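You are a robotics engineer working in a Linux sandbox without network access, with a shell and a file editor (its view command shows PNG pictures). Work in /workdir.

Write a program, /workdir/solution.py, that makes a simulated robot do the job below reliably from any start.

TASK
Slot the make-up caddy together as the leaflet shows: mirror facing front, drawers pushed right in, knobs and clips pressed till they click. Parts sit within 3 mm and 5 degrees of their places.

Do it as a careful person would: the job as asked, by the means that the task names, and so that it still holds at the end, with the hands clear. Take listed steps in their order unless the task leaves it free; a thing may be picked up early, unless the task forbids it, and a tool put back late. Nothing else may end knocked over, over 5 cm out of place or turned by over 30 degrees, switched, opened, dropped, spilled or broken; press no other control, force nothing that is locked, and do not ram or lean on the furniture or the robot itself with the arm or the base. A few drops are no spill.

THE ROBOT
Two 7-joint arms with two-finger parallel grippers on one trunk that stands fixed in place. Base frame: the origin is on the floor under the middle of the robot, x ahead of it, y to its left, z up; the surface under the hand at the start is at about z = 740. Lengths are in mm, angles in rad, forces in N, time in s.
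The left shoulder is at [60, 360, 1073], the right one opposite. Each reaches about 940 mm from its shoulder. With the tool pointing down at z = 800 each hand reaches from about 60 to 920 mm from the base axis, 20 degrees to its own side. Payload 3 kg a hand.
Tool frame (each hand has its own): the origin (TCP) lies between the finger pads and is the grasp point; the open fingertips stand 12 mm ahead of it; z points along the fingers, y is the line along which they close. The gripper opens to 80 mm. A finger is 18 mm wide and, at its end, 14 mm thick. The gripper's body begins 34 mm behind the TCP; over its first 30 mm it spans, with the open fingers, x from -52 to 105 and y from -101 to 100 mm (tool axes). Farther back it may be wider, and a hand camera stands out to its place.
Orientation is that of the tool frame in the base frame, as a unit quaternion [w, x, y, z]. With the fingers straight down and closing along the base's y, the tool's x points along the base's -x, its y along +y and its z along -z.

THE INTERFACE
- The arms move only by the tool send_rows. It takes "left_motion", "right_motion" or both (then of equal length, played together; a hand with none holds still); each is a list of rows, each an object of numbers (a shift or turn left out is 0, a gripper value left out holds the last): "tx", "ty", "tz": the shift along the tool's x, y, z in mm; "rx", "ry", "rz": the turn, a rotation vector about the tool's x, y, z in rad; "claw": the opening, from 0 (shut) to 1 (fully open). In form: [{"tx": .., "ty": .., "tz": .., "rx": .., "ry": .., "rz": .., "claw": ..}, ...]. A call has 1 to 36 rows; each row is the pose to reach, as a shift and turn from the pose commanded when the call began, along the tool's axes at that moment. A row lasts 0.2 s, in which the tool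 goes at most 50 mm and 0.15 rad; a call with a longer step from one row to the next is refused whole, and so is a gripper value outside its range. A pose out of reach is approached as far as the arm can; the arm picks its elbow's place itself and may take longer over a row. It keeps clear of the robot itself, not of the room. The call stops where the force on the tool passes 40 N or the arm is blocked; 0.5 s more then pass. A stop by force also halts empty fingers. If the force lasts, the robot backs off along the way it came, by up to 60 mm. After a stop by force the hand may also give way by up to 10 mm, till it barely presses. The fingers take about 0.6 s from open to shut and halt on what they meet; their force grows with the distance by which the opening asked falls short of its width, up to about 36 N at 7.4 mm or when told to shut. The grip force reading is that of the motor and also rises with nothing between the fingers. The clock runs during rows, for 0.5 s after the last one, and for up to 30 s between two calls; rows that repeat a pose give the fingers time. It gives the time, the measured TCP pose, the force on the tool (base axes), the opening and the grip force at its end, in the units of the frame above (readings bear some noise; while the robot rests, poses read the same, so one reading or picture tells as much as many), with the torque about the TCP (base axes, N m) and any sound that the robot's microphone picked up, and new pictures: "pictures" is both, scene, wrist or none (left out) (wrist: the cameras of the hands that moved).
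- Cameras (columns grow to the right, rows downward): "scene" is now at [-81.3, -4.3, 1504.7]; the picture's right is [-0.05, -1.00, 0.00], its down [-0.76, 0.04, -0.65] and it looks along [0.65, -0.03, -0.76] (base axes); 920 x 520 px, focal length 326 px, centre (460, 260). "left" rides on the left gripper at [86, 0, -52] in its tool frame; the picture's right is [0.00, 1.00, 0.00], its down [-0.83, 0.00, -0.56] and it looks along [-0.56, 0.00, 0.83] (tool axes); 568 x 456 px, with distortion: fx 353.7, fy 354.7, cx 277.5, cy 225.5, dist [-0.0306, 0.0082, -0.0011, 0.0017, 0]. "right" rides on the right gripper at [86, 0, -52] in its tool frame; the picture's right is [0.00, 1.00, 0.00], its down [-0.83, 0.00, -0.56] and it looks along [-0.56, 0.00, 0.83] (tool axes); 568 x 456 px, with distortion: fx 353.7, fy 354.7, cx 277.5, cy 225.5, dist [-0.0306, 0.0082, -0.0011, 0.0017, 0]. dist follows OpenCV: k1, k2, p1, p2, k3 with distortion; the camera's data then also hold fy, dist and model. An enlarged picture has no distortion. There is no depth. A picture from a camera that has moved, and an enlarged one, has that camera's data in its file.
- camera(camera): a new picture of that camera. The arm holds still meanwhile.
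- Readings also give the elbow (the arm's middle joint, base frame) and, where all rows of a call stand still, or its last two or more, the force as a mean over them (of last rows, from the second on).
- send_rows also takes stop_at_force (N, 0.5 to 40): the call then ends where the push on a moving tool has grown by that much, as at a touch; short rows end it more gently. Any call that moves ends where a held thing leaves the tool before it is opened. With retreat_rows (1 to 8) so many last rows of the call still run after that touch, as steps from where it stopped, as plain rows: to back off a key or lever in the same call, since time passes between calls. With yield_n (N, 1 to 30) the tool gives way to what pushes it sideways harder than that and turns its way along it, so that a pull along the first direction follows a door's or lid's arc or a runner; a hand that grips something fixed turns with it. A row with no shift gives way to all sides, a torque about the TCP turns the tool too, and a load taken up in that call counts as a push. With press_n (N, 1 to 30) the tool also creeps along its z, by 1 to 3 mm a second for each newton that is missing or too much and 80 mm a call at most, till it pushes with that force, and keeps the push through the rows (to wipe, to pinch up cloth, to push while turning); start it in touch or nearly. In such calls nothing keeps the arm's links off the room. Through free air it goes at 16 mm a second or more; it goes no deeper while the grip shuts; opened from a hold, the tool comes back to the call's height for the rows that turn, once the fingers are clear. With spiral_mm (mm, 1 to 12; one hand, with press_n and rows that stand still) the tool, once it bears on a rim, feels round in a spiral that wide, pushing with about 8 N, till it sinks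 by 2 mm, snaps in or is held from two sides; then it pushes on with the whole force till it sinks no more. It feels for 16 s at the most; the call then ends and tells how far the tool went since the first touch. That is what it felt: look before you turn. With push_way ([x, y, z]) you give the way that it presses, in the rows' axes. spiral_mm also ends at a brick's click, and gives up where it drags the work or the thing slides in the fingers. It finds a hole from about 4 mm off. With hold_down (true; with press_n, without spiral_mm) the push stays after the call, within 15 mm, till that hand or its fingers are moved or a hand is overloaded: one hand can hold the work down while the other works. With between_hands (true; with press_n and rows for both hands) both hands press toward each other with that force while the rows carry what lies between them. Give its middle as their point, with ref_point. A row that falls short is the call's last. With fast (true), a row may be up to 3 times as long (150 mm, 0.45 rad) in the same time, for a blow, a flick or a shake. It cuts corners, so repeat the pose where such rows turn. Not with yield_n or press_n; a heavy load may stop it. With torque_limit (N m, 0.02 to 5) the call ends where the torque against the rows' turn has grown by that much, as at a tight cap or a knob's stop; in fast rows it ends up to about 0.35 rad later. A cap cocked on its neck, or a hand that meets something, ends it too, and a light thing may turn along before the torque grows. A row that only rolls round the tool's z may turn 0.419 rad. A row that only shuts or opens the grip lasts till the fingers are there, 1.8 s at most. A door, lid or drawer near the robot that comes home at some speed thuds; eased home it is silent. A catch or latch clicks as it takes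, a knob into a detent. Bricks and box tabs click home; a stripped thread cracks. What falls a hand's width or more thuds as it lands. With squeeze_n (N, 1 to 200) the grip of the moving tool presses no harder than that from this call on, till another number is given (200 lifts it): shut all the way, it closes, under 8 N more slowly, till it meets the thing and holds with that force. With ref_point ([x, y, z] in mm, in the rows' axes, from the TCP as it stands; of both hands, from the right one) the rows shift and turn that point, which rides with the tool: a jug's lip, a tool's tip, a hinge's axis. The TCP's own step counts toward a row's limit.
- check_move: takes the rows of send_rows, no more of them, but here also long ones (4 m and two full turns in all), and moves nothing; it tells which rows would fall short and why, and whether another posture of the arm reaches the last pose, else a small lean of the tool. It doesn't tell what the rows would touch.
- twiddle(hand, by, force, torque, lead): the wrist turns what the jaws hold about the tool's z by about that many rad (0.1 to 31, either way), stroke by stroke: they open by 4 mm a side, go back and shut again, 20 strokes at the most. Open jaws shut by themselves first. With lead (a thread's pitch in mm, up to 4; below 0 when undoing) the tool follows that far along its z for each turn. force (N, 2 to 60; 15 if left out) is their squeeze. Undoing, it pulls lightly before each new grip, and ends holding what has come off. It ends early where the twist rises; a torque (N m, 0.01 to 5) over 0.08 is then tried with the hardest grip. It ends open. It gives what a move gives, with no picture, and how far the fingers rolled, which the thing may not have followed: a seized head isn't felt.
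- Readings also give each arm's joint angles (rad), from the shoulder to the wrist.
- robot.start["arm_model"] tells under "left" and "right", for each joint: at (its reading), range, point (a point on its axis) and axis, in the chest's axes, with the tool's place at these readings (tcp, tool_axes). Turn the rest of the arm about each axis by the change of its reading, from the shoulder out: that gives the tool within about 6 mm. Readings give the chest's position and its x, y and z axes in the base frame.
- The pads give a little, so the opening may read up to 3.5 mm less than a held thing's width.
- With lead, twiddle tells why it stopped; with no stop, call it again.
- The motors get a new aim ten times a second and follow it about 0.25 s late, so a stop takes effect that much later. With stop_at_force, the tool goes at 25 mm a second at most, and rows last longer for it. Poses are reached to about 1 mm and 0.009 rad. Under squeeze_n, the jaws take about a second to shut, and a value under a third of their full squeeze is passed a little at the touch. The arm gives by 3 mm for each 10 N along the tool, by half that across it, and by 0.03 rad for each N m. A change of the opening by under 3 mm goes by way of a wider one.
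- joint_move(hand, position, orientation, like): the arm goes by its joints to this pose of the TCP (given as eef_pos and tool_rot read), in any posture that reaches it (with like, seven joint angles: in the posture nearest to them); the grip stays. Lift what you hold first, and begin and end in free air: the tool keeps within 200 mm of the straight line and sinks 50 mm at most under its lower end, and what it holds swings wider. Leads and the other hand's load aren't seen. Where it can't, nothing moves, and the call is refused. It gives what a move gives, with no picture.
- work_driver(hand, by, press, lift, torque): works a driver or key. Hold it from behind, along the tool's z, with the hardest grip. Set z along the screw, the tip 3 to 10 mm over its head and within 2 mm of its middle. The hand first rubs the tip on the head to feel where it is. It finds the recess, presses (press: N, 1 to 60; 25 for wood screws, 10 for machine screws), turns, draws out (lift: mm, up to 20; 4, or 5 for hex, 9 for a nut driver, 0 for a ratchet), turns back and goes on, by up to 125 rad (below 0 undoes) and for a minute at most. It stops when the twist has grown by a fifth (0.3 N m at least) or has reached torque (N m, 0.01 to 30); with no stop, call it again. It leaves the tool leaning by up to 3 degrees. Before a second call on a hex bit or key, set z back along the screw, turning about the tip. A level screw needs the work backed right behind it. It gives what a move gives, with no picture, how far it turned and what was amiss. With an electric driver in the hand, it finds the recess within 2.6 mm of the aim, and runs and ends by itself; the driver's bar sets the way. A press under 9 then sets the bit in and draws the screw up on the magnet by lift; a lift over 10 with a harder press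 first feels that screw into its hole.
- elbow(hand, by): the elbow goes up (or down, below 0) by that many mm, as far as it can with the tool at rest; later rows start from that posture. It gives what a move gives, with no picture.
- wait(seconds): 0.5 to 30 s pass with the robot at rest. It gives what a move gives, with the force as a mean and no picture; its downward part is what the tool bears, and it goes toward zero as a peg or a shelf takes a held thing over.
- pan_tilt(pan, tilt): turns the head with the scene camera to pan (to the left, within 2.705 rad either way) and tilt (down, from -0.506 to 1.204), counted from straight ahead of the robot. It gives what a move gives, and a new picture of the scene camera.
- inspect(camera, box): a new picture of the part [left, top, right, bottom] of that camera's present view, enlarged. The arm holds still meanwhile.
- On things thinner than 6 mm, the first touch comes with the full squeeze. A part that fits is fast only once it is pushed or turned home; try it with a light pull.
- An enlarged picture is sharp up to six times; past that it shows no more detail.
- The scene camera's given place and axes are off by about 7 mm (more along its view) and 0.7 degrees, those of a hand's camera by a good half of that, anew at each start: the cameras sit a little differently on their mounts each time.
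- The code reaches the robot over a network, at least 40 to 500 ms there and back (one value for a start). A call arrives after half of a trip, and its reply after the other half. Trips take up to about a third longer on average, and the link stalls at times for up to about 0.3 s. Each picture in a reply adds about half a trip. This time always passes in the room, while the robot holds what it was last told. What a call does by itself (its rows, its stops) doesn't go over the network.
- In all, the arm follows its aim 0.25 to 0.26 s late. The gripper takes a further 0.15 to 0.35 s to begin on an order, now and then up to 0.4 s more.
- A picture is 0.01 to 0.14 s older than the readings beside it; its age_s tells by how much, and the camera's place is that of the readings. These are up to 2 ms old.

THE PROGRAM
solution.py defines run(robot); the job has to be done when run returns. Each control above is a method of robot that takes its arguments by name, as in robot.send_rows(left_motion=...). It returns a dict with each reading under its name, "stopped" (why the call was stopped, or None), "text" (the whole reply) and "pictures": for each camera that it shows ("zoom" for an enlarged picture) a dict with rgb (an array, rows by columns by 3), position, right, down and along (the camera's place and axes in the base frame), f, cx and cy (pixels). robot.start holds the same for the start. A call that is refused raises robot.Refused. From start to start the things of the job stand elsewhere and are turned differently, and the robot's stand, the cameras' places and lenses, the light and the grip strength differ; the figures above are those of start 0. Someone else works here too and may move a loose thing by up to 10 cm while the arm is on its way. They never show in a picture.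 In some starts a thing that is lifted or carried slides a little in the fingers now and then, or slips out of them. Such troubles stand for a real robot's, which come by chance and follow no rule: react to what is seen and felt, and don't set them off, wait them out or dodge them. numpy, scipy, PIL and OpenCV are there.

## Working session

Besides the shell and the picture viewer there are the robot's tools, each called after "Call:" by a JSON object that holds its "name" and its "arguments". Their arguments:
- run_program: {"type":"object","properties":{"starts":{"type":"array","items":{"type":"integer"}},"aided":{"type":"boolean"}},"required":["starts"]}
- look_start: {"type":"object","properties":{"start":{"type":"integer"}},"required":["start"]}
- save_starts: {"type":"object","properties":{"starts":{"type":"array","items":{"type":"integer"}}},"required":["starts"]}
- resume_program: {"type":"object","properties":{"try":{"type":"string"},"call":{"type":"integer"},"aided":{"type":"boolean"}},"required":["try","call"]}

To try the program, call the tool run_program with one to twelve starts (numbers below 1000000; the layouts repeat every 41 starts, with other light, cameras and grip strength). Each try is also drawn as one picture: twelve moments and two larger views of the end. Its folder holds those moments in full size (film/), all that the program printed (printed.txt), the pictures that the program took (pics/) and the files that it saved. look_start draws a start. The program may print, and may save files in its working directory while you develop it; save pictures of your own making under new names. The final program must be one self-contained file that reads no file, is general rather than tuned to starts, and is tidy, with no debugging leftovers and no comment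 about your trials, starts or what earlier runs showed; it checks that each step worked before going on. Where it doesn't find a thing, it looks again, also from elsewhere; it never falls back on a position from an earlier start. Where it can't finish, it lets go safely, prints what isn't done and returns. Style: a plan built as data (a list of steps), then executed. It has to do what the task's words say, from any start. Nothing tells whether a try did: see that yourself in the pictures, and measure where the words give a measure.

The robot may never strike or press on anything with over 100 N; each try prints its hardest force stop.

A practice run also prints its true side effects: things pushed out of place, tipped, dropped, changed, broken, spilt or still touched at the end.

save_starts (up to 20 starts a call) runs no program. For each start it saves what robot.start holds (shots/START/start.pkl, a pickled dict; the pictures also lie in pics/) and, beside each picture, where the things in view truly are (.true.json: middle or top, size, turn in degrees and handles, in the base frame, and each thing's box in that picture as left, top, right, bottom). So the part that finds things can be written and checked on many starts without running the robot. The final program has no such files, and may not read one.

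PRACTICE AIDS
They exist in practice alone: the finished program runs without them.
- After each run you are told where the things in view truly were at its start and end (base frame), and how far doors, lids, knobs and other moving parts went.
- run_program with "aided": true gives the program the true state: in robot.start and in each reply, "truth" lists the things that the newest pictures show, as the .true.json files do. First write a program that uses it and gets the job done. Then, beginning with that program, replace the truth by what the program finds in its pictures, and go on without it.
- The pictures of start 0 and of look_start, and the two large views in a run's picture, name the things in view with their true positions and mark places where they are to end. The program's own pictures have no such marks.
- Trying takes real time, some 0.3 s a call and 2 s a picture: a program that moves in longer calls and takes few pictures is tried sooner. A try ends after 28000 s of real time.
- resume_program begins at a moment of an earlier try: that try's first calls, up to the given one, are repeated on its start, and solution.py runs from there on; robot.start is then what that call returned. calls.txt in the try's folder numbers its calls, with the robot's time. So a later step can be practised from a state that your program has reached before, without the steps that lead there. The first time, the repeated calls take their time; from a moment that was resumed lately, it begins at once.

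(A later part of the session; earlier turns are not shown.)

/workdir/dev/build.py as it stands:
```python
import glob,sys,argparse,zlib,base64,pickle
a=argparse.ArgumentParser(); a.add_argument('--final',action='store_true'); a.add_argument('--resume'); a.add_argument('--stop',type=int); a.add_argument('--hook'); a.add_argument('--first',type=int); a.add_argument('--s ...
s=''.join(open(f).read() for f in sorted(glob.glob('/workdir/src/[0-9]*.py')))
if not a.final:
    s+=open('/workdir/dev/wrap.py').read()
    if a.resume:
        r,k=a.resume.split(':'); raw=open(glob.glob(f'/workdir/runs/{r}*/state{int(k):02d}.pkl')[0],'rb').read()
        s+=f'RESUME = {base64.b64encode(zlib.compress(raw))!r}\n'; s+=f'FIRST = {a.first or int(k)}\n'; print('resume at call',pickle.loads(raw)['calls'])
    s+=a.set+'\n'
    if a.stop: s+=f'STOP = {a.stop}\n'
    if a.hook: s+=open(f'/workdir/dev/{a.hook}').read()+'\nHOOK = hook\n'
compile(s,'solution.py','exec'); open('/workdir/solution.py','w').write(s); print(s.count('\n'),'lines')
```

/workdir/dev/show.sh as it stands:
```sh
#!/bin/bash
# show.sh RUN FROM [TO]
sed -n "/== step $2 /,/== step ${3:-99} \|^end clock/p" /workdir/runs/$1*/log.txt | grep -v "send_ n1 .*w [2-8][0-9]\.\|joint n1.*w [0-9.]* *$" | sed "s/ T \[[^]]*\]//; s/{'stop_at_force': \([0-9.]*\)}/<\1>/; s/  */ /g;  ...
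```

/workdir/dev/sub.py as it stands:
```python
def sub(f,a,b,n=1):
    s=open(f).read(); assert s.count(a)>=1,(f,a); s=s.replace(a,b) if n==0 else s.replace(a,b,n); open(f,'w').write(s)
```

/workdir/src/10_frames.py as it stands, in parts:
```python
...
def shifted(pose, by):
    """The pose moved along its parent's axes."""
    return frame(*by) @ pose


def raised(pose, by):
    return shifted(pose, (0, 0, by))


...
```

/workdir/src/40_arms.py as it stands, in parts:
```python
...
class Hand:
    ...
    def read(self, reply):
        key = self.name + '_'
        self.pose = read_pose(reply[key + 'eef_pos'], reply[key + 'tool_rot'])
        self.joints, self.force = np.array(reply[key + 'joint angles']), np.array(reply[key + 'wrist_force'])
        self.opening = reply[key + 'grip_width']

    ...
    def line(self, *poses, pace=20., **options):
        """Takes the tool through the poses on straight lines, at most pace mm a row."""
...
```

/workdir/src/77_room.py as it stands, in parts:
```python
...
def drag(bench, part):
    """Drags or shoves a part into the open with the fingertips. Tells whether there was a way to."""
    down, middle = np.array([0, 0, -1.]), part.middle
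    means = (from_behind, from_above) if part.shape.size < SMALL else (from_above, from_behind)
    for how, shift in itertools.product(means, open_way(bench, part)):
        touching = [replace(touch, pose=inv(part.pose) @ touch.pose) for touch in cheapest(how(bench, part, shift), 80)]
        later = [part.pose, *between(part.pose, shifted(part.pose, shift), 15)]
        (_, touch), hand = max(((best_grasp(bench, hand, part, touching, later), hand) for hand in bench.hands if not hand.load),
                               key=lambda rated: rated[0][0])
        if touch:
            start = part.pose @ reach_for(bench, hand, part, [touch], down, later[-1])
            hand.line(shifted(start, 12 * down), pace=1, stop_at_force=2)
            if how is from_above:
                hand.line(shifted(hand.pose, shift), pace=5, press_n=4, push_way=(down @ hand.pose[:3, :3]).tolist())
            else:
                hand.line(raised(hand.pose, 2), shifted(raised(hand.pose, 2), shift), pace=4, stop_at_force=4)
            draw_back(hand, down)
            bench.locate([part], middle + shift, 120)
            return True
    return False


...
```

```bash
cd /workdir; python - <<'E'
exec(open('dev/sub.py').read())
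sub('src/77_room.py',"hand.line(shifted(start, 12 * down), pace=1, stop_at_force=2)","hand.line(shifted(start, 12 * down), pace=1, stop_at_force=3)")
sub('src/77_room.py',"hand.line(raised(hand.pose, 2), shifted(raised(hand.pose, 2), shift), pace=4, stop_at_force=4)","hand.line(raised(hand.pose, 2.5), shifted(raised(hand.pose, 2.5), shift), pace=4, stop_at_force=6)")
E
(python dev/dry.py 6 7 8 9 > /tmp/o1 & python dev/dry.py 10 11 12 13 > /tmp/o2; wait; cat /tmp/o1 /tmp/o2) | cut -c1-170; python dev/build.py --set "NDROPS = 1; DROPPABLE = [j.part for j in JOBS]; CAP = 1100; KEEP_GOING = False"
```

```text
== start 6
     aside clear the site : left clip [ 660.27 -128.59  746.25] -> [410.   280.   746.25] True 9s
   site [485.   -64.99   0.  ] calls 579 63s
== start 7
     aside clear the site : right clip [ 671.15 -141.95  746.25] -> [410.   300.   746.25] True 3s
     aside clear the site : lower knob [645.11  14.8  746.67] -> [ 450.   -380.    746.67] True 6s
     right back board -7.7 0.9s [70.  0. 82.] z [-0.26  0.   -0.97] x [-0.97  0.    0.26] turn 0 lean 3
     aside lower drawer : lower drawer [ 536.  -216.   758.5] -> [ 690.  -160.   758.5] True 1s
   site [485.   -64.99  -0.  ] calls 614 66s
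== start 8
     aside clear the site : lower knob [ 652.87 -160.18  751.  ] -> [ 650.   -248.79  746.67] True 40s
     aside clear round the caddy : lower knob [ 650.   -248.79  746.67] -> [ 410.   -360.    746.67] True 14s
   site [485.   -64.99  -0.  ] calls 590 111s
== start 9
     right left clip -7.0 3.6s [ 1.17 -2.76 16.29] z [ 0.1  -0.24 -0.97] x [ 0.38 -0.89  0.26] turn 0 lean 0
     aside clear the site : left clip [ 701.78 -146.09  746.25] -> [ 630.   -340.    746.25] True 35s
     aside clear round the caddy : cup [404.   122.   789.75] -> [430.   320.   789.75] True 1s
     aside lower drawer : lower drawer [ 503.  -289.   758.5] -> [ 390.  -380.   758.5] True 1s
     right lower drawer -6.8 0.1s [-43.25 -27.    33.  ] z [ 0.    0.5  -0.87] x [0.   0.87 0.5 ] turn 0 lean 0
     aside upper drawer : upper drawer [ 514.  -414.   758.5] -> [ 450.  -380.   758.5] True 1s
     right upper drawer -6.8 0.1s [-43.25 -27.    33.  ] z [ 0.    0.34 -0.94] x [-0.   -0.94 -0.34] turn 0 lean 0
   site [485.   -64.99   0.  ] calls 616 98s
== start 10
     aside clear the site : left clip [611.66 -76.03 746.25] -> [ 590.   -380.    746.25] True 5s
     aside clear the site : lower knob [667.3   -5.9  746.67] -> [ 390.   -360.    746.67] True 13s
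     aside lower drawer : lower drawer [ 493.  -245.   758.5] -> [ 450.  -340.   758.5] True 1s
     aside upper drawer : upper drawer [ 460.  -440.   758.5] -> [ 490.  -380.   758.5] True 1s
   site [485.   -64.99  -0.  ] calls 629 76s
== start 11
     aside clear the site : lower knob [ 675.86 -149.65  751.  ] -> [ 503.78 -366.22  746.67] True 28s
     aside left divider : cup [721.   394.   789.75] -> [430.   320.   789.75] True 1s
   site [485.   -64.99   0.  ] calls 593 85s
== start 12
     aside clear the site : left clip [624.35  58.49 746.25] -> [430.   320.   746.25] True 3s
     aside clear the site : right clip [ 615.41 -126.53  746.25] -> [ 410.   -380.    746.25] True 5s
     left left side wall -7.9 0.1s [47.  0. 75.] z [-0.34  0.   -0.94] x [ 0.94 -0.   -0.34] turn 0 lean 0
     aside shelf : lower drawer [ 596.  -262.   758.5] -> [ 490.  -360.   758.5] True 1s
     aside upper drawer : upper drawer [ 529.  -463.   758.5] -> [ 510.  -380.   758.5] True 1s
   ! upper drawer : right near other arm 9
   site [485.   -64.99   0.  ] calls 620 62s
== start 13
     aside clear the site : cup [687.   -66.   789.75] -> [430.   320.   789.75] True 1s
     aside clear the site : lower knob [685.23  67.37 746.67] -> [ 450.   -380.    746.67] True 10s
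     aside lower drawer : lower drawer [ 482.  -225.   758.5] -> [ 530.  -360.   758.5] True 1s
   site [485.   -64.99   0.  ] calls 612 78s
2977 lines
```

Call:
{"name": "run_program", "arguments": {"starts": [56,57,58,59,60,61,62,63], "aided": true}}

```text
start 56: the program ran to its end; ended at 2397 s after 1100 calls; force stops 0; side effects: none; picture: runs/037_start56/film.png
truly, at the start (base frame, mm): caddy base middle [553.0, -49.0, 746.0], turned 78.0 degrees; sloping side wall middle [578.0, 238.0, 792.0], turned -90.0 degrees; left post wall middle [578.0, 152.0, 830.0], turned -90.0 degrees; sloping side wall middle [578.0, 196.0, 792.0], turned -90.0 degrees; right post wall middle [578.0, 115.0, 830.0], turned -90.0 degrees; pocket front middle [701.0, 240.0, 772.0], turned 90.0 degrees; pocket divider middle [746.0, 240.0, 782.0], turned 90.0 degrees; pocket front middle [701.0, 144.0, 772.0], turned -90.0 degrees; pocket divider middle [746.0, 144.0, 782.0], turned -90.0 degrees; arched mirror middle [790.0, 192.0, 783.0], turned -90.0 degrees; long back board middle [793.0, -75.0, 788.0], turned -90.0 degrees; drawer shelf middle [730.0, -300.0, 758.0], turned -95.0 degrees; window board middle [724.0, -427.0, 758.0], turned -90.0 degrees; small drawer middle [606.0, -314.0, 759.0], turned -91.0 degrees; small drawer middle [488.0, -443.0, 759.0], turned -102.0 degrees; brush cup middle [740.0, 340.0, 790.0], turned -135.0 degrees
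truly, at the end (base frame, mm): caddy base middle [488.0, -53.0, 746.0], turned 1.0 degrees; sloping side wall middle [374.0, -54.0, 790.0], turned 1.0 degrees; left post wall middle [442.0, -53.0, 828.0], turned 1.0 degrees; sloping side wall middle [601.0, -51.0, 790.0], turned 1.0 degrees; right post wall middle [534.0, -52.0, 828.0], turned 1.0 degrees; pocket front middle [401.0, -100.0, 770.0], turned -180.0 degrees; pocket divider middle [400.0, -54.0, 780.0], turned -180.0 degrees; pocket front middle [576.0, -98.0, 770.0], turned 1.0 degrees; pocket divider middle [575.0, -52.0, 780.0], turned 1.0 degrees; arched mirror middle [488.0, -33.0, 901.0], turned 1.0 degrees; long back board middle [488.0, -6.0, 794.0], turned 1.0 degrees; window board middle [488.0, -60.0, 844.0], turned 1.0 degrees; small drawer middle [488.0, -59.0, 771.0], turned 1.0 degrees; small drawer middle [488.0, -58.0, 820.0], turned 1.0 degrees; brush cup middle [408.0, -30.0, 802.0], turned 1.0 degrees; drawer knob middle [489.0, -114.0, 820.0], turned -179.0 degrees
drops planned {'left divider': 4}
right post wall: 0.4 mm and 0.2 degrees from its place
left post wall: 1.0 mm and 0.2 degrees from its place
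right side wall: 0.4 mm and 0.3 degrees from its place
left side wall: 0.5 mm and 0.4 degrees from its place
back board: 0.2 mm and 0.4 degrees from its place
right pocket front: 0.7 mm and 0.9 degrees from its place
left pocket front: 0.5 mm and 0.6 degrees from its place
right divider: 0.5 mm and 0.3 degrees from its place
DEV DROP left divider from [397. -68. 958.]
left divider: dev drop.
left divider: 0.6 mm and 0.2 degrees from its place
shelf: 0.9 mm and 0.2 degrees from its place
window board: 1.1 mm and 0.2 degrees from its place
lower drawer: 1.1 mm and 0.5 degrees from its place
shelf: 0.7 mm and 0.4 degrees from its place
upper drawer: 0.9 mm and 0.3 degrees from its place
lower knob: 0.6 mm and 0.5 degrees from its place
upper knob: 0.9 mm and 0.7 degrees from its place
mirror: 1.1 mm and 0.5 degrees from its place
right clip: 0.7 mm and 0.4 degrees from its place
left clip: 1.1 mm and 0.4 degrees from its place
cup: 1.3 mm and 0.7 degrees from its place
The caddy is assembled.

start 57: the program ran to its end; ended at 2200 s after 1198 calls; force stops 0; side effects: none; picture: runs/037_start57/film.png
truly, at the start (base frame, mm): caddy base middle [489.0, -84.0, 746.0], turned -165.0 degrees; sloping side wall middle [578.0, 238.0, 792.0], turned -90.0 degrees; left post wall middle [578.0, 152.0, 830.0], turned -90.0 degrees; sloping side wall middle [578.0, 196.0, 792.0], turned -90.0 degrees; right post wall middle [578.0, 115.0, 830.0], turned -90.0 degrees; pocket front middle [701.0, 240.0, 772.0], turned 90.0 degrees; pocket divider middle [746.0, 240.0, 782.0], turned 90.0 degrees; pocket front middle [701.0, 144.0, 772.0], turned -90.0 degrees; pocket divider middle [746.0, 144.0, 782.0], turned -90.0 degrees; arched mirror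 middle [790.0, 192.0, 783.0], turned -90.0 degrees; long back board middle [793.0, -75.0, 788.0], turned -90.0 degrees; drawer shelf middle [726.0, -290.0, 758.0], turned -90.0 degrees; window board middle [724.0, -427.0, 758.0], turned -90.0 degrees; small drawer middle [553.0, -265.0, 759.0], turned -71.0 degrees; small drawer middle [491.0, -438.0, 759.0], turned -110.0 degrees; brush cup middle [409.0, 196.0, 790.0], turned 134.0 degrees
truly, at the end (base frame, mm): caddy base middle [483.0, -49.0, 746.0], turned 0.0 degrees; sloping side wall middle [370.0, -48.0, 790.0], turned 0.0 degrees; left post wall middle [437.0, -48.0, 828.0], turned 0.0 degrees; sloping side wall middle [597.0, -49.0, 790.0], turned 0.0 degrees; right post wall middle [529.0, -49.0, 828.0], turned 0.0 degrees; pocket front middle [396.0, -94.0, 770.0], turned 180.0 degrees; pocket divider middle [396.0, -48.0, 780.0], turned 180.0 degrees; pocket front middle [571.0, -95.0, 770.0], turned 0.0 degrees; pocket divider middle [571.0, -49.0, 780.0], turned 0.0 degrees; arched mirror middle [483.0, -29.0, 901.0], turned 0.0 degrees; long back board middle [484.0, -1.0, 794.0], turned 0.0 degrees; window board middle [484.0, -56.0, 843.0], turned 0.0 degrees; small drawer middle [483.0, -55.0, 771.0], turned 0.0 degrees; small drawer middle [483.0, -54.0, 820.0], turned 0.0 degrees; brush cup middle [402.0, -25.0, 802.0], turned -1.0 degrees; drawer knob middle [483.0, -110.0, 820.0], turned 0.0 degrees
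drops planned {'lower knob': 4}
right post wall: 0.4 mm and 0.2 degrees from its place
left post wall: the left post wall slipped out of the fingers.
left post wall: 0.9 mm and 0.2 degrees from its place
right side wall: 0.4 mm and 0.2 degrees from its place
left side wall: 0.4 mm and 0.1 degrees from its place
back board: 0.2 mm and 0.2 degrees from its place
right pocket front: 0.4 mm and 0.9 degrees from its place
left pocket front: 0.5 mm and 0.5 degrees from its place
right divider: the right divider slipped out of the fingers.
right divider: 0.6 mm and 0.4 degrees from its place
left divider: 0.7 mm and 0.5 degrees from its place
shelf: 0.8 mm and 0.2 degrees from its place
window board: 0.6 mm and 0.1 degrees from its place
lower drawer: the lower drawer slipped out of the fingers.
lower drawer: 1.0 mm and 0.3 degrees from its place
shelf: 0.4 mm and 0.3 degrees from its place
upper drawer: the upper drawer slipped out of the fingers.
upper drawer: 1.4 mm and 0.8 degrees from its place
DEV DROP lower knob from [ 484. -159.  836.]
lower knob: dev drop.
lower knob: 1.0 mm and 0.4 degrees from its place
upper knob: 1.1 mm and 0.9 degrees from its place
mirror: 0.6 mm and 0.2 degrees from its place
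right clip: 0.4 mm and 1.1 degrees from its place
left clip: 0.8 mm and 2.7 degrees from its place
cup: 1.4 mm and 0.5 degrees from its place
The caddy is assembled.

start 58: the program ran to its end; ended at 1853 s after 1022 calls; force stops 0; side effects: none; picture: runs/037_start58/film.png
truly, at the start (base frame, mm): caddy base middle [477.0, -26.0, 746.0], turned 22.0 degrees; sloping side wall middle [578.0, 238.0, 792.0], turned -90.0 degrees; left post wall middle [578.0, 152.0, 830.0], turned -90.0 degrees; sloping side wall middle [578.0, 196.0, 792.0], turned -90.0 degrees; right post wall middle [578.0, 115.0, 830.0], turned -90.0 degrees; pocket front middle [701.0, 240.0, 772.0], turned 90.0 degrees; pocket divider middle [746.0, 240.0, 782.0], turned 90.0 degrees; pocket front middle [701.0, 144.0, 772.0], turned -90.0 degrees; pocket divider middle [746.0, 144.0, 782.0], turned -90.0 degrees; arched mirror middle [790.0, 192.0, 783.0], turned -90.0 degrees; long back board middle [793.0, -75.0, 788.0], turned -90.0 degrees; drawer shelf middle [726.0, -290.0, 758.0], turned -90.0 degrees; window board middle [724.0, -427.0, 758.0], turned -90.0 degrees; small drawer middle [455.0, -295.0, 759.0], turned -95.0 degrees; small drawer middle [573.0, -453.0, 759.0], turned -97.0 degrees; brush cup middle [412.0, 294.0, 790.0], turned 22.0 degrees
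truly, at the end (base frame, mm): caddy base middle [487.0, -46.0, 746.0], turned 0.0 degrees; sloping side wall middle [373.0, -45.0, 790.0], turned -1.0 degrees; left post wall middle [441.0, -46.0, 828.0], turned 0.0 degrees; sloping side wall middle [600.0, -47.0, 790.0], turned -1.0 degrees; right post wall middle [533.0, -47.0, 828.0], turned 0.0 degrees; pocket front middle [399.0, -91.0, 770.0], turned 180.0 degrees; pocket divider middle [399.0, -45.0, 780.0], turned 179.0 degrees; pocket front middle [574.0, -93.0, 770.0], turned 0.0 degrees; pocket divider middle [574.0, -47.0, 780.0], turned 0.0 degrees; arched mirror middle [487.0, -27.0, 901.0], turned -1.0 degrees; long back board middle [487.0, 1.0, 794.0], turned 0.0 degrees; window board middle [487.0, -54.0, 843.0], turned 0.0 degrees; small drawer middle [487.0, -52.0, 771.0], turned 0.0 degrees; small drawer middle [486.0, -52.0, 820.0], turned -1.0 degrees; brush cup middle [406.0, -23.0, 802.0], turned 179.0 degrees; drawer knob middle [486.0, -108.0, 820.0], turned 180.0 degrees
drops planned {'left clip': 1}
right post wall: 0.5 mm and 0.2 degrees from its place
left post wall: 0.6 mm and 0.2 degrees from its place
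right side wall: 0.7 mm and 0.3 degrees from its place
left side wall: 0.5 mm and 0.3 degrees from its place
back board: 0.5 mm and 0.2 degrees from its place
right pocket front: 0.2 mm and 0.9 degrees from its place
left pocket front: 0.5 mm and 0.5 degrees from its place
right divider: 0.5 mm and 0.2 degrees from its place
left divider: 0.5 mm and 0.2 degrees from its place
shelf: 1.0 mm and 0.3 degrees from its place
window board: 0.6 mm and 0.3 degrees from its place
lower drawer: 1.1 mm and 0.2 degrees from its place
shelf: 0.6 mm and 0.2 degrees from its place
upper drawer: 0.5 mm and 0.4 degrees from its place
lower knob: 0.9 mm and 0.7 degrees from its place
upper knob: 0.3 mm and 0.5 degrees from its place
mirror: 1.1 mm and 0.3 degrees from its place
right clip: 0.3 mm and 1.5 degrees from its place
DEV DROP left clip from [531. 381. 852.]
left clip: dev drop.
left clip: 0.4 mm and 0.8 degrees from its place
cup: 1.5 mm and 1.2 degrees from its place
upper drawer: 0.3 mm and 0.9 degrees from its place
The caddy is assembled.

start 59: the program ran to its end; ended at 2165 s after 1148 calls; force stops 0; side effects: none; picture: runs/037_start59/film.png
truly, at the start (base frame, mm): caddy base middle [457.0, -112.0, 746.0], turned 153.0 degrees; sloping side wall middle [578.0, 238.0, 792.0], turned -90.0 degrees; left post wall middle [578.0, 151.0, 830.0], turned -90.0 degrees; sloping side wall middle [578.0, 196.0, 792.0], turned -90.0 degrees; right post wall middle [578.0, 115.0, 830.0], turned -90.0 degrees; pocket front middle [701.0, 240.0, 772.0], turned 90.0 degrees; pocket divider middle [746.0, 240.0, 782.0], turned 90.0 degrees; pocket front middle [701.0, 144.0, 772.0], turned -90.0 degrees; pocket divider middle [746.0, 144.0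, 782.0], turned -90.0 degrees; arched mirror middle [790.0, 192.0, 783.0], turned -90.0 degrees; long back board middle [793.0, -75.0, 788.0], turned -90.0 degrees; drawer shelf middle [726.0, -290.0, 758.0], turned -90.0 degrees; window board middle [724.0, -427.0, 758.0], turned -90.0 degrees; small drawer middle [538.0, -299.0, 759.0], turned -86.0 degrees; small drawer middle [561.0, -432.0, 759.0], turned -90.0 degrees; brush cup middle [723.0, 333.0, 790.0], turned 165.0 degrees
truly, at the end (base frame, mm): caddy base middle [487.0, -54.0, 746.0], turned 1.0 degrees; sloping side wall middle [373.0, -56.0, 790.0], turned 1.0 degrees; left post wall middle [441.0, -54.0, 828.0], turned 1.0 degrees; sloping side wall middle [600.0, -52.0, 790.0], turned 1.0 degrees; right post wall middle [532.0, -53.0, 828.0], turned 1.0 degrees; pocket front middle [400.0, -101.0, 770.0], turned -179.0 degrees; pocket divider middle [399.0, -56.0, 780.0], turned -179.0 degrees; pocket front middle [575.0, -98.0, 770.0], turned 1.0 degrees; pocket divider middle [574.0, -52.0, 780.0], turned 1.0 degrees; arched mirror middle [486.0, -34.0, 901.0], turned 1.0 degrees; long back board middle [486.0, -7.0, 794.0], turned 1.0 degrees; window board middle [487.0, -61.0, 843.0], turned 1.0 degrees; small drawer middle [486.0, -60.0, 771.0], turned 1.0 degrees; small drawer middle [487.0, -61.0, 820.0], turned 1.0 degrees; brush cup middle [405.0, -32.0, 802.0], turned 1.0 degrees; drawer knob middle [488.0, -116.0, 771.0], turned -179.0 degrees
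drops planned {'upper knob': 5}
right post wall: 0.5 mm and 0.0 degrees from its place
left post wall: 0.2 mm and 0.2 degrees from its place
right side wall: 0.7 mm and 0.3 degrees from its place
left side wall: 0.0 mm and 0.3 degrees from its place
back board: 0.6 mm and 0.2 degrees from its place
right pocket front: 0.4 mm and 0.9 degrees from its place
left pocket front: 0.3 mm and 0.1 degrees from its place
right divider: 0.9 mm and 0.2 degrees from its place
left divider: 1.3 mm and 0.1 degrees from its place
shelf: 0.8 mm and 0.1 degrees from its place
window board: 0.9 mm and 0.1 degrees from its place
lower drawer: 1.3 mm and 0.1 degrees from its place
shelf: 0.4 mm and 0.5 degrees from its place
upper drawer: 1.0 mm and 1.7 degrees from its place
lower knob: 0.9 mm and 0.2 degrees from its place
DEV DROP upper knob from [ 488. -157.  871.]
upper knob: dev drop.
upper knob: 0.3 mm and 0.6 degrees from its place
mirror: 0.7 mm and 0.5 degrees from its place
right clip: 0.9 mm and 2.7 degrees from its place
left clip: the left clip slipped out of the fingers.
left clip: 0.8 mm and 0.3 degrees from its place
cup: 0.7 mm and 0.5 degrees from its place
The caddy is assembled.

start 60: the program ran to its end; ended at 2867 s after 1353 calls; force stops 0; side effects: none; picture: runs/037_start60/film.png
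truly, at the start (base frame, mm): caddy base middle [497.0, -146.0, 746.0], turned 111.0 degrees; sloping side wall middle [578.0, 138.0, 792.0], turned -90.0 degrees; left post wall middle [578.0, 52.0, 830.0], turned -90.0 degrees; sloping side wall middle [578.0, 96.0, 792.0], turned -90.0 degrees; right post wall middle [578.0, 15.0, 830.0], turned -90.0 degrees; pocket front middle [701.0, 140.0, 772.0], turned 90.0 degrees; pocket divider middle [746.0, 140.0, 782.0], turned 90.0 degrees; pocket front middle [701.0, 44.0, 772.0], turned -90.0 degrees; pocket divider middle [746.0, 44.0, 782.0], turned -90.0 degrees; arched mirror middle [790.0, 92.0, 783.0], turned -90.0 degrees; long back board middle [793.0, -175.0, 788.0], turned -90.0 degrees; drawer shelf middle [733.0, -399.0, 758.0], turned -91.0 degrees; window board middle [724.0, -527.0, 758.0], turned -90.0 degrees; small drawer middle [561.0, -373.0, 759.0], turned -95.0 degrees; small drawer middle [488.0, -516.0, 759.0], turned -74.0 degrees; brush cup middle [620.0, 260.0, 790.0], turned -69.0 degrees
truly, at the end (base frame, mm): caddy base middle [487.0, -82.0, 746.0], turned 2.0 degrees; sloping side wall middle [374.0, -87.0, 790.0], turned 2.0 degrees; left post wall middle [442.0, -84.0, 828.0], turned 2.0 degrees; sloping side wall middle [601.0, -77.0, 790.0], turned 2.0 degrees; right post wall middle [533.0, -80.0, 828.0], turned 2.0 degrees; pocket front middle [402.0, -131.0, 770.0], turned -178.0 degrees; pocket divider middle [400.0, -85.0, 780.0], turned -178.0 degrees; pocket front middle [577.0, -124.0, 770.0], turned 3.0 degrees; pocket divider middle [575.0, -78.0, 780.0], turned 2.0 degrees; arched mirror middle [487.0, -62.0, 901.0], turned 2.0 degrees; long back board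 middle [486.0, -35.0, 794.0], turned 2.0 degrees; drawer shelf middle [488.0, -91.0, 798.0], turned 3.0 degrees; window board middle [488.0, -89.0, 843.0], turned 3.0 degrees; small drawer middle [488.0, -88.0, 820.0], turned 2.0 degrees; small drawer middle [487.0, -89.0, 771.0], turned 2.0 degrees; brush cup middle [405.0, -61.0, 802.0], turned 2.0 degrees
drops planned {'mirror': 5}
right post wall: 0.8 mm and 0.2 degrees from its place
left post wall: 1.0 mm and 0.2 degrees from its place
right side wall: 0.7 mm and 0.3 degrees from its place
left side wall: 0.4 mm and 0.1 degrees from its place
back board: 0.3 mm and 0.2 degrees from its place
right pocket front: 0.3 mm and 1.0 degrees from its place
left pocket front: 0.6 mm and 0.5 degrees from its place
right divider: 0.7 mm and 0.3 degrees from its place
left divider: 0.7 mm and 0.1 degrees from its place
shelf: the shelf slipped out of the fingers.
shelf: 0.2 mm and 0.2 degrees from its place
window board: 0.8 mm and 0.1 degrees from its place
lower drawer: 0.7 mm and 0.2 degrees from its place
shelf: 0.4 mm and 0.4 degrees from its place
upper drawer: 0.6 mm and 1.4 degrees from its place
lower knob: the lower knob slipped out of the fingers.
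lower knob: 0.8 mm and 0.2 degrees from its place
upper knob: the upper knob is not held as it has to be.
upper knob: 0.3 mm and 1.0 degrees from its place
DEV DROP mirror from [486. -62. 973.]
mirror: dev drop.
mirror: 0.4 mm and 0.2 degrees from its place
right clip: there is no room to grip the right clip.
right clip: 0.4 mm and 1.2 degrees from its place
left clip: 0.8 mm and 0.5 degrees from its place
cup: 1.0 mm and 0.5 degrees from its place
The caddy is assembled.

start 61: the program ran to its end; ended at 2029 s after 1068 calls; force stops 0; side effects: kit divider left is still touched; picture: runs/037_start61/film.png
truly, at the start (base frame, mm): caddy base middle [567.0, -106.0, 746.0], turned 142.0 degrees; sloping side wall middle [628.0, 188.0, 792.0], turned -90.0 degrees; left post wall middle [628.0, 101.0, 830.0], turned -90.0 degrees; sloping side wall middle [628.0, 146.0, 792.0], turned -90.0 degrees; right post wall middle [628.0, 65.0, 830.0], turned -90.0 degrees; pocket front middle [751.0, 190.0, 772.0], turned 90.0 degrees; pocket divider middle [796.0, 190.0, 782.0], turned 90.0 degrees; pocket front middle [751.0, 94.0, 772.0], turned -90.0 degrees; pocket divider middle [796.0, 94.0, 782.0], turned -90.0 degrees; arched mirror middle [840.0, 142.0, 783.0], turned -90.0 degrees; long back board middle [843.0, -125.0, 788.0], turned -90.0 degrees; drawer shelf middle [772.0, -348.0, 758.0], turned -95.0 degrees; window board middle [774.0, -477.0, 758.0], turned -90.0 degrees; small drawer middle [539.0, -333.0, 759.0], turned -75.0 degrees; small drawer middle [594.0, -502.0, 759.0], turned -113.0 degrees; brush cup middle [413.0, 147.0, 790.0], turned 132.0 degrees
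truly, at the end (base frame, mm): caddy base middle [485.0, -58.0, 746.0], turned -2.0 degrees; sloping side wall middle [372.0, -53.0, 790.0], turned -2.0 degrees; left post wall middle [439.0, -56.0, 828.0], turned -2.0 degrees; sloping side wall middle [599.0, -63.0, 790.0], turned -2.0 degrees; right post wall middle [531.0, -60.0, 828.0], turned -2.0 degrees; pocket front middle [396.0, -101.0, 770.0], turned 178.0 degrees; pocket divider middle [398.0, -54.0, 820.0], turned 127.0 degrees; pocket front middle [571.0, -107.0, 770.0], turned -2.0 degrees; pocket divider middle [573.0, -62.0, 780.0], turned -2.0 degrees; arched mirror middle [840.0, 142.0, 783.0], turned -90.0 degrees; long back board middle [487.0, -11.0, 794.0], turned 178.0 degrees; drawer shelf middle [772.0, -348.0, 758.0], turned -95.0 degrees; window board middle [774.0, -477.0, 758.0], turned -90.0 degrees; small drawer middle [539.0, -333.0, 759.0], turned -75.0 degrees; small drawer middle [594.0, -502.0, 759.0], turned -113.0 degrees; brush cup middle [450.0, 300.0, 790.0], turned 132.0 degrees
drops planned {'left divider': 1}
right post wall: 0.5 mm and 0.2 degrees from its place
left post wall: 0.2 mm and 0.3 degrees from its place
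right side wall: 1.2 mm and 0.1 degrees from its place
left side wall: 0.6 mm and 0.3 degrees from its place
back board: 1.2 mm and 0.7 degrees from its place
right pocket front: 0.5 mm and 0.6 degrees from its place
left pocket front: 0.3 mm and 0.3 degrees from its place
right divider: 0.8 mm and 0.2 degrees from its place
DEV DROP left divider from [794. 191. 891.]
left divider: dev drop.
left divider: the left divider does not go in.
left divider: the left divider does not go in.
left divider: the left divider does not go in.
left divider: the left divider does not go in.
left divider: the left divider does not go in.
left divider: the left divider does not go in.
CAPPED at left divider

start 62: the program ran to its end; ended at 1742 s after 1011 calls; force stops 0; side effects: none; picture: runs/037_start62/film.png
truly, at the start (base frame, mm): caddy base middle [501.0, -26.0, 746.0], turned 18.0 degrees; sloping side wall middle [628.0, 238.0, 792.0], turned -90.0 degrees; left post wall middle [628.0, 152.0, 830.0], turned -90.0 degrees; sloping side wall middle [628.0, 196.0, 792.0], turned -90.0 degrees; right post wall middle [628.0, 115.0, 830.0], turned -90.0 degrees; pocket front middle [751.0, 240.0, 772.0], turned 90.0 degrees; pocket divider middle [796.0, 240.0, 782.0], turned 90.0 degrees; pocket front middle [751.0, 144.0, 772.0], turned -90.0 degrees; pocket divider middle [796.0, 144.0, 782.0], turned -90.0 degrees; arched mirror middle [840.0, 192.0, 783.0], turned -90.0 degrees; long back board middle [843.0, -75.0, 788.0], turned -90.0 degrees; drawer shelf middle [776.0, -290.0, 758.0], turned -90.0 degrees; window board middle [774.0, -427.0, 758.0], turned -90.0 degrees; small drawer middle [643.0, -273.0, 759.0], turned -80.0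 degrees; small drawer middle [537.0, -403.0, 759.0], turned -67.0 degrees; brush cup middle [454.0, 267.0, 790.0], turned -165.0 degrees
truly, at the end (base frame, mm): caddy base middle [488.0, -51.0, 746.0], turned 0.0 degrees; sloping side wall middle [374.0, -51.0, 790.0], turned 0.0 degrees; left post wall middle [442.0, -51.0, 828.0], turned 0.0 degrees; sloping side wall middle [601.0, -50.0, 790.0], turned 0.0 degrees; right post wall middle [533.0, -50.0, 828.0], turned 0.0 degrees; pocket front middle [401.0, -97.0, 770.0], turned -180.0 degrees; pocket divider middle [400.0, -51.0, 780.0], turned 180.0 degrees; pocket front middle [575.0, -96.0, 770.0], turned 0.0 degrees; pocket divider middle [575.0, -50.0, 780.0], turned 0.0 degrees; arched mirror middle [488.0, -31.0, 901.0], turned 0.0 degrees; long back board middle [488.0, -3.0, 794.0], turned 0.0 degrees; window board middle [488.0, -58.0, 843.0], turned 1.0 degrees; small drawer middle [488.0, -56.0, 820.0], turned 0.0 degrees; small drawer middle [488.0, -57.0, 771.0], turned 0.0 degrees; brush cup middle [407.0, -28.0, 802.0], turned 0.0 degrees; drawer knob middle [488.0, -112.0, 771.0], turned -180.0 degrees
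drops planned {'upper knob': 1}
right post wall: 0.4 mm and 0.2 degrees from its place
left post wall: 0.1 mm and 0.1 degrees from its place
right side wall: 0.3 mm and 0.3 degrees from its place
left side wall: 0.4 mm and 0.1 degrees from its place
back board: 0.5 mm and 0.6 degrees from its place
right pocket front: 0.5 mm and 0.8 degrees from its place
left pocket front: 0.5 mm and 0.3 degrees from its place
right divider: 0.6 mm and 0.3 degrees from its place
left divider: 0.6 mm and 0.2 degrees from its place
shelf: 0.3 mm and 0.1 degrees from its place
window board: 0.8 mm and 0.2 degrees from its place
lower drawer: 0.7 mm and 0.4 degrees from its place
shelf: 1.2 mm and 0.2 degrees from its place
upper drawer: 1.4 mm and 1.6 degrees from its place
lower knob: 0.4 mm and 1.1 degrees from its place
DEV DROP upper knob from [ 797. -100.  879.]
upper knob: dev drop.
upper knob: 0.5 mm and 0.6 degrees from its place
mirror: 0.7 mm and 0.3 degrees from its place
right clip: 0.6 mm and 1.4 degrees from its place
left clip: 1.1 mm and 0.6 degrees from its place
cup: 0.9 mm and 0.4 degrees from its place
The caddy is assembled.

start 63: the program ran to its end; ended at 2750 s after 1461 calls; force stops 0; side effects: none; picture: runs/037_start63/film.png
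truly, at the start (base frame, mm): caddy base middle [439.0, -125.0, 746.0], turned 22.0 degrees; sloping side wall middle [578.0, 188.0, 792.0], turned -90.0 degrees; left post wall middle [578.0, 102.0, 830.0], turned -90.0 degrees; sloping side wall middle [578.0, 146.0, 792.0], turned -90.0 degrees; right post wall middle [578.0, 65.0, 830.0], turned -90.0 degrees; pocket front middle [701.0, 190.0, 772.0], turned 90.0 degrees; pocket divider middle [746.0, 190.0, 782.0], turned 90.0 degrees; pocket front middle [701.0, 94.0, 772.0], turned -90.0 degrees; pocket divider middle [746.0, 94.0, 782.0], turned -90.0 degrees; arched mirror middle [790.0, 142.0, 783.0], turned -90.0 degrees; long back board middle [793.0, -125.0, 788.0], turned -90.0 degrees; drawer shelf middle [725.0, -350.0, 758.0], turned -86.0 degrees; window board middle [724.0, -477.0, 758.0], turned -90.0 degrees; small drawer middle [576.0, -321.0, 759.0], turned -96.0 degrees; small drawer middle [438.0, -413.0, 759.0], turned -108.0 degrees; brush cup middle [684.0, 297.0, 790.0], turned 26.0 degrees
truly, at the end (base frame, mm): caddy base middle [486.0, -57.0, 746.0], turned 0.0 degrees; sloping side wall middle [373.0, -58.0, 790.0], turned 0.0 degrees; left post wall middle [440.0, -58.0, 828.0], turned 0.0 degrees; sloping side wall middle [600.0, -56.0, 790.0], turned 0.0 degrees; right post wall middle [532.0, -57.0, 828.0], turned 0.0 degrees; pocket front middle [399.0, -104.0, 770.0], turned -179.0 degrees; pocket divider middle [399.0, -58.0, 780.0], turned -179.0 degrees; pocket front middle [574.0, -103.0, 770.0], turned 1.0 degrees; pocket divider middle [574.0, -57.0, 780.0], turned 0.0 degrees; arched mirror middle [486.0, -38.0, 901.0], turned 0.0 degrees; long back board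 middle [486.0, -10.0, 794.0], turned 0.0 degrees; window board middle [487.0, -64.0, 843.0], turned 0.0 degrees; small drawer middle [487.0, -63.0, 771.0], turned 0.0 degrees; small drawer middle [487.0, -63.0, 820.0], turned 0.0 degrees; brush cup middle [405.0, -34.0, 802.0], turned -180.0 degrees; drawer knob middle [487.0, -119.0, 820.0], turned -180.0 degrees
drops planned {'left clip': 2}
right post wall: 0.6 mm and 0.1 degrees from its place
left post wall: 0.4 mm and 0.2 degrees from its place
right side wall: 0.4 mm and 0.3 degrees from its place
left side wall: 0.8 mm and 0.4 degrees from its place
back board: 1.1 mm and 0.5 degrees from its place
right pocket front: 0.4 mm and 0.7 degrees from its place
left pocket front: 0.5 mm and 0.2 degrees from its place
right divider: 0.8 mm and 0.4 degrees from its place
left divider: 0.3 mm and 0.5 degrees from its place
shelf: 1.1 mm and 0.2 degrees from its place
window board: 0.7 mm and 0.0 degrees from its place
lower drawer: the lower drawer slipped out of the fingers.
lower drawer: 0.5 mm and 0.1 degrees from its place
shelf: 0.6 mm and 0.2 degrees from its place
upper drawer: 1.0 mm and 0.6 degrees from its place
lower knob: 0.8 mm and 0.5 degrees from its place
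upper knob: 0.8 mm and 1.1 degrees from its place
mirror: 1.1 mm and 0.1 degrees from its place
right clip: 0.4 mm and 1.2 degrees from its place
DEV DROP left clip from [531. -83. 983.]
left clip: dev drop.
left clip: not found: left clip.
left clip: the left clip is not held as it has to be.
left clip: 0.4 mm and 0.2 degrees from its place
cup: 0.7 mm and 0.6 degrees from its place
The caddy is assembled.
```

```bash
cd /workdir; grep -n "PLACED shelf\|PLACED .* drawer\|== step\|TROUBLE\|> push_home\|track shelf" runs/037_start60/log.txt | sed -n '15,200p' | cut -c1-150
```

```text
648:== step 14 shelf calls 525 clock 1080 real 909
668:TROUBLE the shelf slipped out of the fingers
687:== step 14 shelf calls 557 clock 1144 real 952
709:  f121 0.0s track shelf [ 0.35  0.14  0.07 -0.08 -0.16  0.25] sup 0.89
726:  f123 0.0s track shelf [-0.04 -0.41 -0.35  0.19  0.08  0.04] sup 0.92
727:  PLACED shelf [  0.35 -37.06   0.13   0.12  -0.19   0.07] [37.07  0.24]
728:  > push_home right shelf
743:  f125 0.0s track shelf [-0.43 -0.11 -0.25 -0.2   0.04 -0.21] sup 0.95
744:  PLACED shelf [-0.09 -0.12 -0.12 -0.07 -0.15 -0.14] [0.19 0.22]
745:== step 15 window board calls 603 clock 1231 real 1019
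788:== step 16 lower drawer calls 636 clock 1292 real 1067
830:  PLACED lower drawer [ -0.79 -41.85   0.02  -0.17   0.04  -0.15] [41.8   0.23]
831:  > push_home right lower drawer
849:  PLACED lower drawer [-0.57 -0.46  0.31 -0.18  0.16 -0.01] [0.72 0.24]
850:== step 17 shelf, once more calls 684 clock 1382 real 1145
859:  f143 0.0s track shelf [ 0.06 -0.1   0.37 -0.21  0.34 -0.14] sup 0.90
860:  PLACED shelf [ 0.05 -0.11  0.37 -0.21  0.34 -0.14] [0.39 0.42]
861:== step 18 upper drawer calls 694 clock 1400 real 1158
928:  PLACED upper drawer [ -0.88 -40.57   0.44   0.14   0.22  -0.02] [40.62  0.26]
929:  > push_home right upper drawer
942:  PLACED upper drawer [-0.44  0.04  0.38  1.33  0.45  0.27] [0.62 1.43]
943:== step 19 lower knob calls 757 clock 1522 real 1270
964:TROUBLE the lower knob slipped out of the fingers
982:== step 19 lower knob calls 789 clock 1586 real 1319
1039:== step 20 upper knob calls 839 clock 1686 real 1422
1144:TROUBLE the upper knob is not held as it has to be
1151:== step 20 upper knob calls 897 clock 1845 real 1554
1570:== step 21 mirror calls 1125 clock 2428 real 2040
1592:TROUBLE dev drop
1616:== step 21 mirror calls 1163 clock 2503 real 2092
1626:== step 22 right clip calls 1172 clock 2521 real 2102
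1664:TROUBLE there is no room to grip the right clip
1672:== step 22 right clip calls 1204 clock 2580 real 2140
1725:== step 23 left clip calls 1243 clock 2645 real 2201
1809:== step 24 cup calls 1307 clock 2763 real 2294
1852:== step 25 look it over calls 1340 clock 2834 real 2347
1880:  f238 0.1s track shelf [ 0.05 -1.68 -0.05  0.07 -0.09  0.18] sup 1.00
1881:  PLACED shelf [ 0.06 -1.68 -0.05  0.07 -0.1   0.18] [1.69 0.21]
1885:  PLACED lower drawer [-0.59 -1.34 -0.67 -2.   -0.22 -0.07] [1.18 2.01]
1887:  PLACED upper drawer [-0.39 -0.29  0.14 -0.56  0.    0.04] [0.43 0.57]
```

```bash
cd /workdir; W=150 dev/show.sh 037_start61 12 | grep -v "^ grasp .*-inf\|mark " | sed -n '8,100p'
```

```text
 f107 0.3s | pocket rack [-0.13 -0.69 -1.19 0.01 0.03 -0. ] sup 0.77 n 507
 f108 0.1s | left divider [-0.21 0.04 -0.25 0.04 -0.05 -0.08] sup 1.00 n 117
#495 936.4 l n1 [0 0 0] 0.2125 -> [795.4 215.8 885.2] F [-0.6 0.1 -0.7] w 17.2 
#496 938.4 l n6 [-0.4 -0.1 49.7] -> [795.1 197.9 839. ] F [ 1. -0.2 -0.7] w 17.2 
#497 940.5 l n7 [-0. 0. 22.] <6> -> [795.5 191.4 817.5] F [-1. 0.2 0.2] w 17.2 
#498 942.1 l n1 [0 0 0] 0.0 -> [795.6 191.4 817.7] F [ 0.5 -1.2 0.3] w 4.3 
#499 944.5 l n8 [ -9.6 -0. -26.3] <12> -> [795.8 191.6 845.1] F [ 0.7 -0.7 0.7] w 4.3 
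#500 946.6 l n6 [-27.6 -0.1 -76. ] -> [793.7 192.5 927.1] F [-0.7 0.5 -1. ] w 4.3 
DEV DROP left divider from [794. 191. 891.]
TROUBLE dev drop
 > regroup
#503 952.5 l n8 [ 0.4 -2.1 -30.9] <8> -> [793.2 202.2 956.1] F [ 0. -0.3 -0.2] w 79.9 
#504 954.8 r n8 [ -0.1 0.5 -30.3] <8> -> [ 600.5 -228. 1053.2] F [-0.5 0.5 0.8] w 79.6 
 f109 0.1s track base [ 0.1 -0.48 0.05 0.03 -0.07 -0.13] sup 0.89
 f110 0.8s seek left divider views 1 r 200 q 0.18 [845.41 273.62 742.7 12.86 121.22 120.35]
 f111 2.0s seek left divider views 3 r 45 q 0.62 [884.5 294.49 742.55 63.3 -77.9 -77.94]
 < regroup
== step 12 left divider calls 520 clock 984 real 770
 > make_room left divider
 < make_room 0s None
 > pick_up left divider
 grasp 0.0s -8.2 left left divider [ 0. 10.5 52.11] z [-0. -1. -0.] x [-0. -0. 1.] turn 0 lean 0
 grasp 0.0s -8.2 left left divider [ 0. 10.5 52.11] z [-0. -1. -0.] x [-0. -0. 1.] turn 0 lean 0
#523 993.6 l n5 [ 0. -0.1 76.9] -> [831.9 305.8 822.8] F [0.5 0.4 0.7] w 79.9 
 f112 0.1s | left divider [ 0.34 -0.19 -0.33 -0.02 -0.15 0.05] sup 0.64 n 176
#525 996.0 l n6 [-0.3 -0.1 48.4] -> [833.9 304.5 775.5] F [-0.3 -0.3 0.2] w 79.9 
#526 998.1 l n7 [ 0. -0. 22.] <6> -> [833.3 304.6 752.7] F [0.7 0.4 0.1] w 79.9 
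#527 999.7 l n4 [ 0. -0. 2.3] <2> -> [834.2 305.6 752.3] F [-0.9 -0.1 0.3] w 79.9 STOP stopped in row 4 (left hand): force 
#529 1004.0 l n9 [27.4 -5.7 0. ] <12> -> [806.7 305.5 752.2] F [0.2 0.7 2.3] w 70.7 
#530 1006.5 l n9 [ 0. 0. -28.] <12> -> [806.1 305.9 780.5] F [-0.4 -0.1 0.5] w 70.7 
 < pick_up 11s True
 > hand_over left divider
 meeting 0.2s 187 grasps (array([575.77, -34.36, 963.97, 98.67, 128.4 , -32.51]), array([14.35, -0. , -5.51, 0. , 15. , 0. ]))
#531 1009.6 l n7 [ 0.2 0.3 -119.7] -> [806. 305.5 899. ] F [-0.8 -1.1 0.4] w 70.7 
 grasp 0.1s -1.8 right left divider [14.35 -0. -5.51] z [0.26 0. 0.97] x [ 0.97 0. -0.26] turn 0 lean 0
 f113 0.2s | left divider [-0.86 -0.23 0.27 -0.17 -0.27 0.1 ] sup 0.65 n 244
#538 1020.7 r n1 [0 0 0] 0.21250000000000005 -> [ 612. -146.7 1008.2] F [-0.2 -0.9 0.4] w 16.7 
#539 1022.5 r n5 [ 0.2 -0.2 47.2] -> [ 587.3 -109.5 990.9] F [-0.5 -0.4 -0.1] w 16.7 
#540 1024.6 r n7 [ 0. -0. 22.] <6> -> [576.9 -92.8 982.7] F [-0.1 0. 0.8] w 16.7 
#541 1025.9 r n1 [0 0 0] 0.0 -> [576.9 -92.8 982.8] F [-0.1 0.5 0.7] w 4.7 
#543 1029.0 l n6 [ 0. -0. -25.] -> [576.7 -23.5 986.4] F [0.5 0.3 0.2] w 80.1 
#544 1030.6 l n4 [ 0. -0. -45.] -> [ 577.4 -3.3 1026.3] F [ 0. -0.2 0.1] w 80.1 
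 < hand_over 21s True
 > hand_over left divider
 meeting 0.3s 2 grasps (array([ 576.46, -118.78, 929.12, -36.55, 109.56, 102.85]), array([ 1.5 , 0. , 64. , 177.27, -0. , -31.26]))
#548 1038.6 r n2 [ 9.6 -12.6 1. ] -> [ 576.1 -119. 929.5] F [-0.1 1.2 0.6] w 4.7 
 grasp 0.0s -2.3 left left divider [ 1.5 0. 64. ] z [-0.34 0. -0.94] x [ 0.94 -0. -0.34] turn 0 lean 0
 f114 0.2s | left divider [-0.11 0.15 -3.25 0.08 -1.93 0.04] sup 0.91 n 219
#555 1048.1 l n1 [0 0 0] 0.2125 -> [596.7 15. 935.9] F [-0.1 0.2 -0.3] w 17.1 
#556 1050.0 l n6 [-2.7 0.3 52.3] -> [601.7 -35.9 943.8] F [-1.1 -0.8 0.3] w 17.1 
#557 1052.1 l n7 [-0. -0. 22.] <6> -> [601.9 -57.9 946.4] F [ 0.2 -0.1 0.3] w 17.1 
#558 1053.3 l n2 [-0. -0. 0.] <8> -> [601.9 -57.8 946.4] F [-0.3 0. -0.2] w 17.1 
#559 1054.5 l n2 [-0.2 0.8 0.1] <8> -> [602.9 -59.1 945.1] F [0.3 0.1 0.5] w 17.1 
#560 1055.8 l n1 [0 0 0] 0.0 -> [603. -59.1 945.2] F [ 0.4 -0.1 -0.4] w 4.5 
#561 1057.2 r n1 [0 0 0] 0.21250000000000005 -> [ 576.3 -118.8 929.4] F [-0.1 -0.1 -0.2] w 16.8 
#562 1059.1 r n6 [ 0. 0. -25.] -> [ 575.2 -143.3 930.9] F [-0.3 -0.7 0.4] w 16.8 
#563 1061.5 r n4 [ 0. -0. -45.] -> [ 576.5 -188.3 933.6] F [ 1.1 0.9 -0.1] w 16.8 
 < hand_over 25s True
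#564 1064.1 l n8 [ -79.8 -107.5 14.2] -> [ 602.5 -58.4 1080. ] F [-0.5 0.6 -0.5] w 4.4 
#568 1072.6 l n6 [30.9 -0. 84.7] -> [393.1 -63.4 990.2] F [ 0.3 -0.8 -0.1] w 4.4 
 f115 0.1s track base [ 0.12 0.84 -0.37 0.03 -0.05 0.04] sup 0.90
 f116 0.5s track left divider [ 1.95 -0.16 -5.72 0.22 -1.34 -0. ] sup 0.60
 sight: mates off [-0. 0. 0.] in hand [ 1.33 -0.09 -6.9 0.29 -1.22 0.2 ]
#573 1084.1 l n24 [ 33.2 0.8 102.2] <6> -> [397.5 -61.3 881.9] F [-0.1 0.2 0.1] w 4.6 
 f117 0.1s track base [-0.16 0.16 -0.05 0.07 -0.06 0.05] sup 0.90
 f118 0.3s track left divider [-0.02 -0.19 0.11 0.43 -0.51 0.18] sup 0.68
 sight: mates off [0. 0. 0.] in hand [ 1.52 -0.15 -6.81 0.43 -1.95 0.28]
#576 1087.0 l n2 [-0.1 0.1 -0.5] <8> -> [397.6 -61.8 883. ] F [0.6 0. 0.1] w 4.6 
#577 1088.4 l n3 [-2.6 -0. 0.8] <8.0> -> [400.1 -62. 883. ] F [-0.4 0.4 -0.7] w 4.8 
#578 1093.3 l n36 [21.3 -0.4 66.1] <8.0> -> [400.9 -62. 849.5] F [-0.9 1. 0.3] w 4.8 STOP stopped in row 21 (left hand): force 
#579 1094.9 l n22 [13. -0.2 39.9] <8.0> -> [400.8 -61.8 849.5] F [-0.1 0.4 1.8] w 4.8 STOP stopped in row 4 (left hand): force 
#580 1097.8 l n11 [ -7.1 0.5 -32.8] -> [397.6 -61.2 882.8] F [ 0. -0.1 -0.4] w 4.8 
 f119 0.1s track base [-0.03 0.03 0.07 0.06 -0.05 -0.02] sup 0.90
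 f120 0.4s track left divider [-0.3 -0.28 0.19 0.37 0.49 0.23] sup 0.64
 sight: mates off [0. 0. 0.] in hand [ 1.05 -0.22 -6.74 0.43 -1.35 0.41]
#583 1101.0 l n2 [ 0.3 0.2 -0.2] <8> -> [396.6 -61.1 882.4] F [-0.8 0.4 0.4] w 4.8 
#584 1102.1 l n2 [-0.3 -0.1 -0.2] <8> -> [396.6 -61.1 882.3] F [0.1 0. 0.5] w 4.8 
#585 1103.3 l n2 [-0.3 -0.1 -0.3] <8> -> [397.1 -61. 882.8] F [-0.6 -0.8 0.5] w 4.8 
#586 1104.7 l n3 [-2.6 -0. 0.9] <8.0> -> [400. -61.1 882.6] F [0.1 1. 1.3] w 4.8 
#587 1109.5 l n36 [21.9 -0.3 65.9] <8.0> -> [400.4 -61.1 849.5] F [0.5 0.2 0.5] w 4.8 STOP stopped in row 21 (left hand): force 
#588 1111.1 l n22 [13.3 -0.1 39.7] <8.0> -> [400.5 -61.3 849.5] F [-0.4 0.4 0.8] w 4.8 STOP stopped in row 4 (left hand): force 
#589 1114.0 l n11 [ -7.4 0. -32.9] -> [396.4 -61.7 882.7] F [ 0.5 -0.4 0.1] w 4.8 
 f121 0.1s track base [-0.12 0.39 -0.12 0.04 -0.02 -0.1 ] sup 0.89
 f122 0.4s track left divider [ 0.24 -0.16 -0.09 0.14 -0.2 0. ] sup 0.61
 sight: mates off [0. 0. 0.] in hand [ 1.55 -0.11 -6.75 0.2 -1.73 0.16]
#592 1117.2 l n2 [-0.3 0.4 0.2] <8> -> [396.8 -60.7 882.7] F [ 0.7 -0.3 -0.3] w 4.8 
#593 1118.5 l n3 [-2.6 -0. 0.8] <8.0> -> [399.3 -61.3 882.5] F [ 0.8 -0.2 -0.3] w 4.8 
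#594 1123.4 l n36 [21.5 -0.2 66. ] <8.0> -> [399.9 -61.2 849.2] F [-0.1 -0.2 0.7] w 4.8 STOP stopped in row 21 (left hand): force 
#595 1124.9 l n22 [13. -0.2 39.6] <8.0> -> [399.5 -61.3 849.1] F [-0.5 0. 0.7] w 4.8 STOP stopped in row 3 (left hand): force 
#596 1127.8 l n11 [ -8.5 0.5 -32.9] -> [398.2 -60.6 883.2] F [-0.4 0.3 -0.5] w 4.8 
#597 1133.2 l n23 [-32. 0.2 -96.9] <6> -> [398. -61.4 985.6] F [ 0.3 -0.4 -0.3] w 4.8 
TROUBLE the left divider does not go in
 > regroup
```

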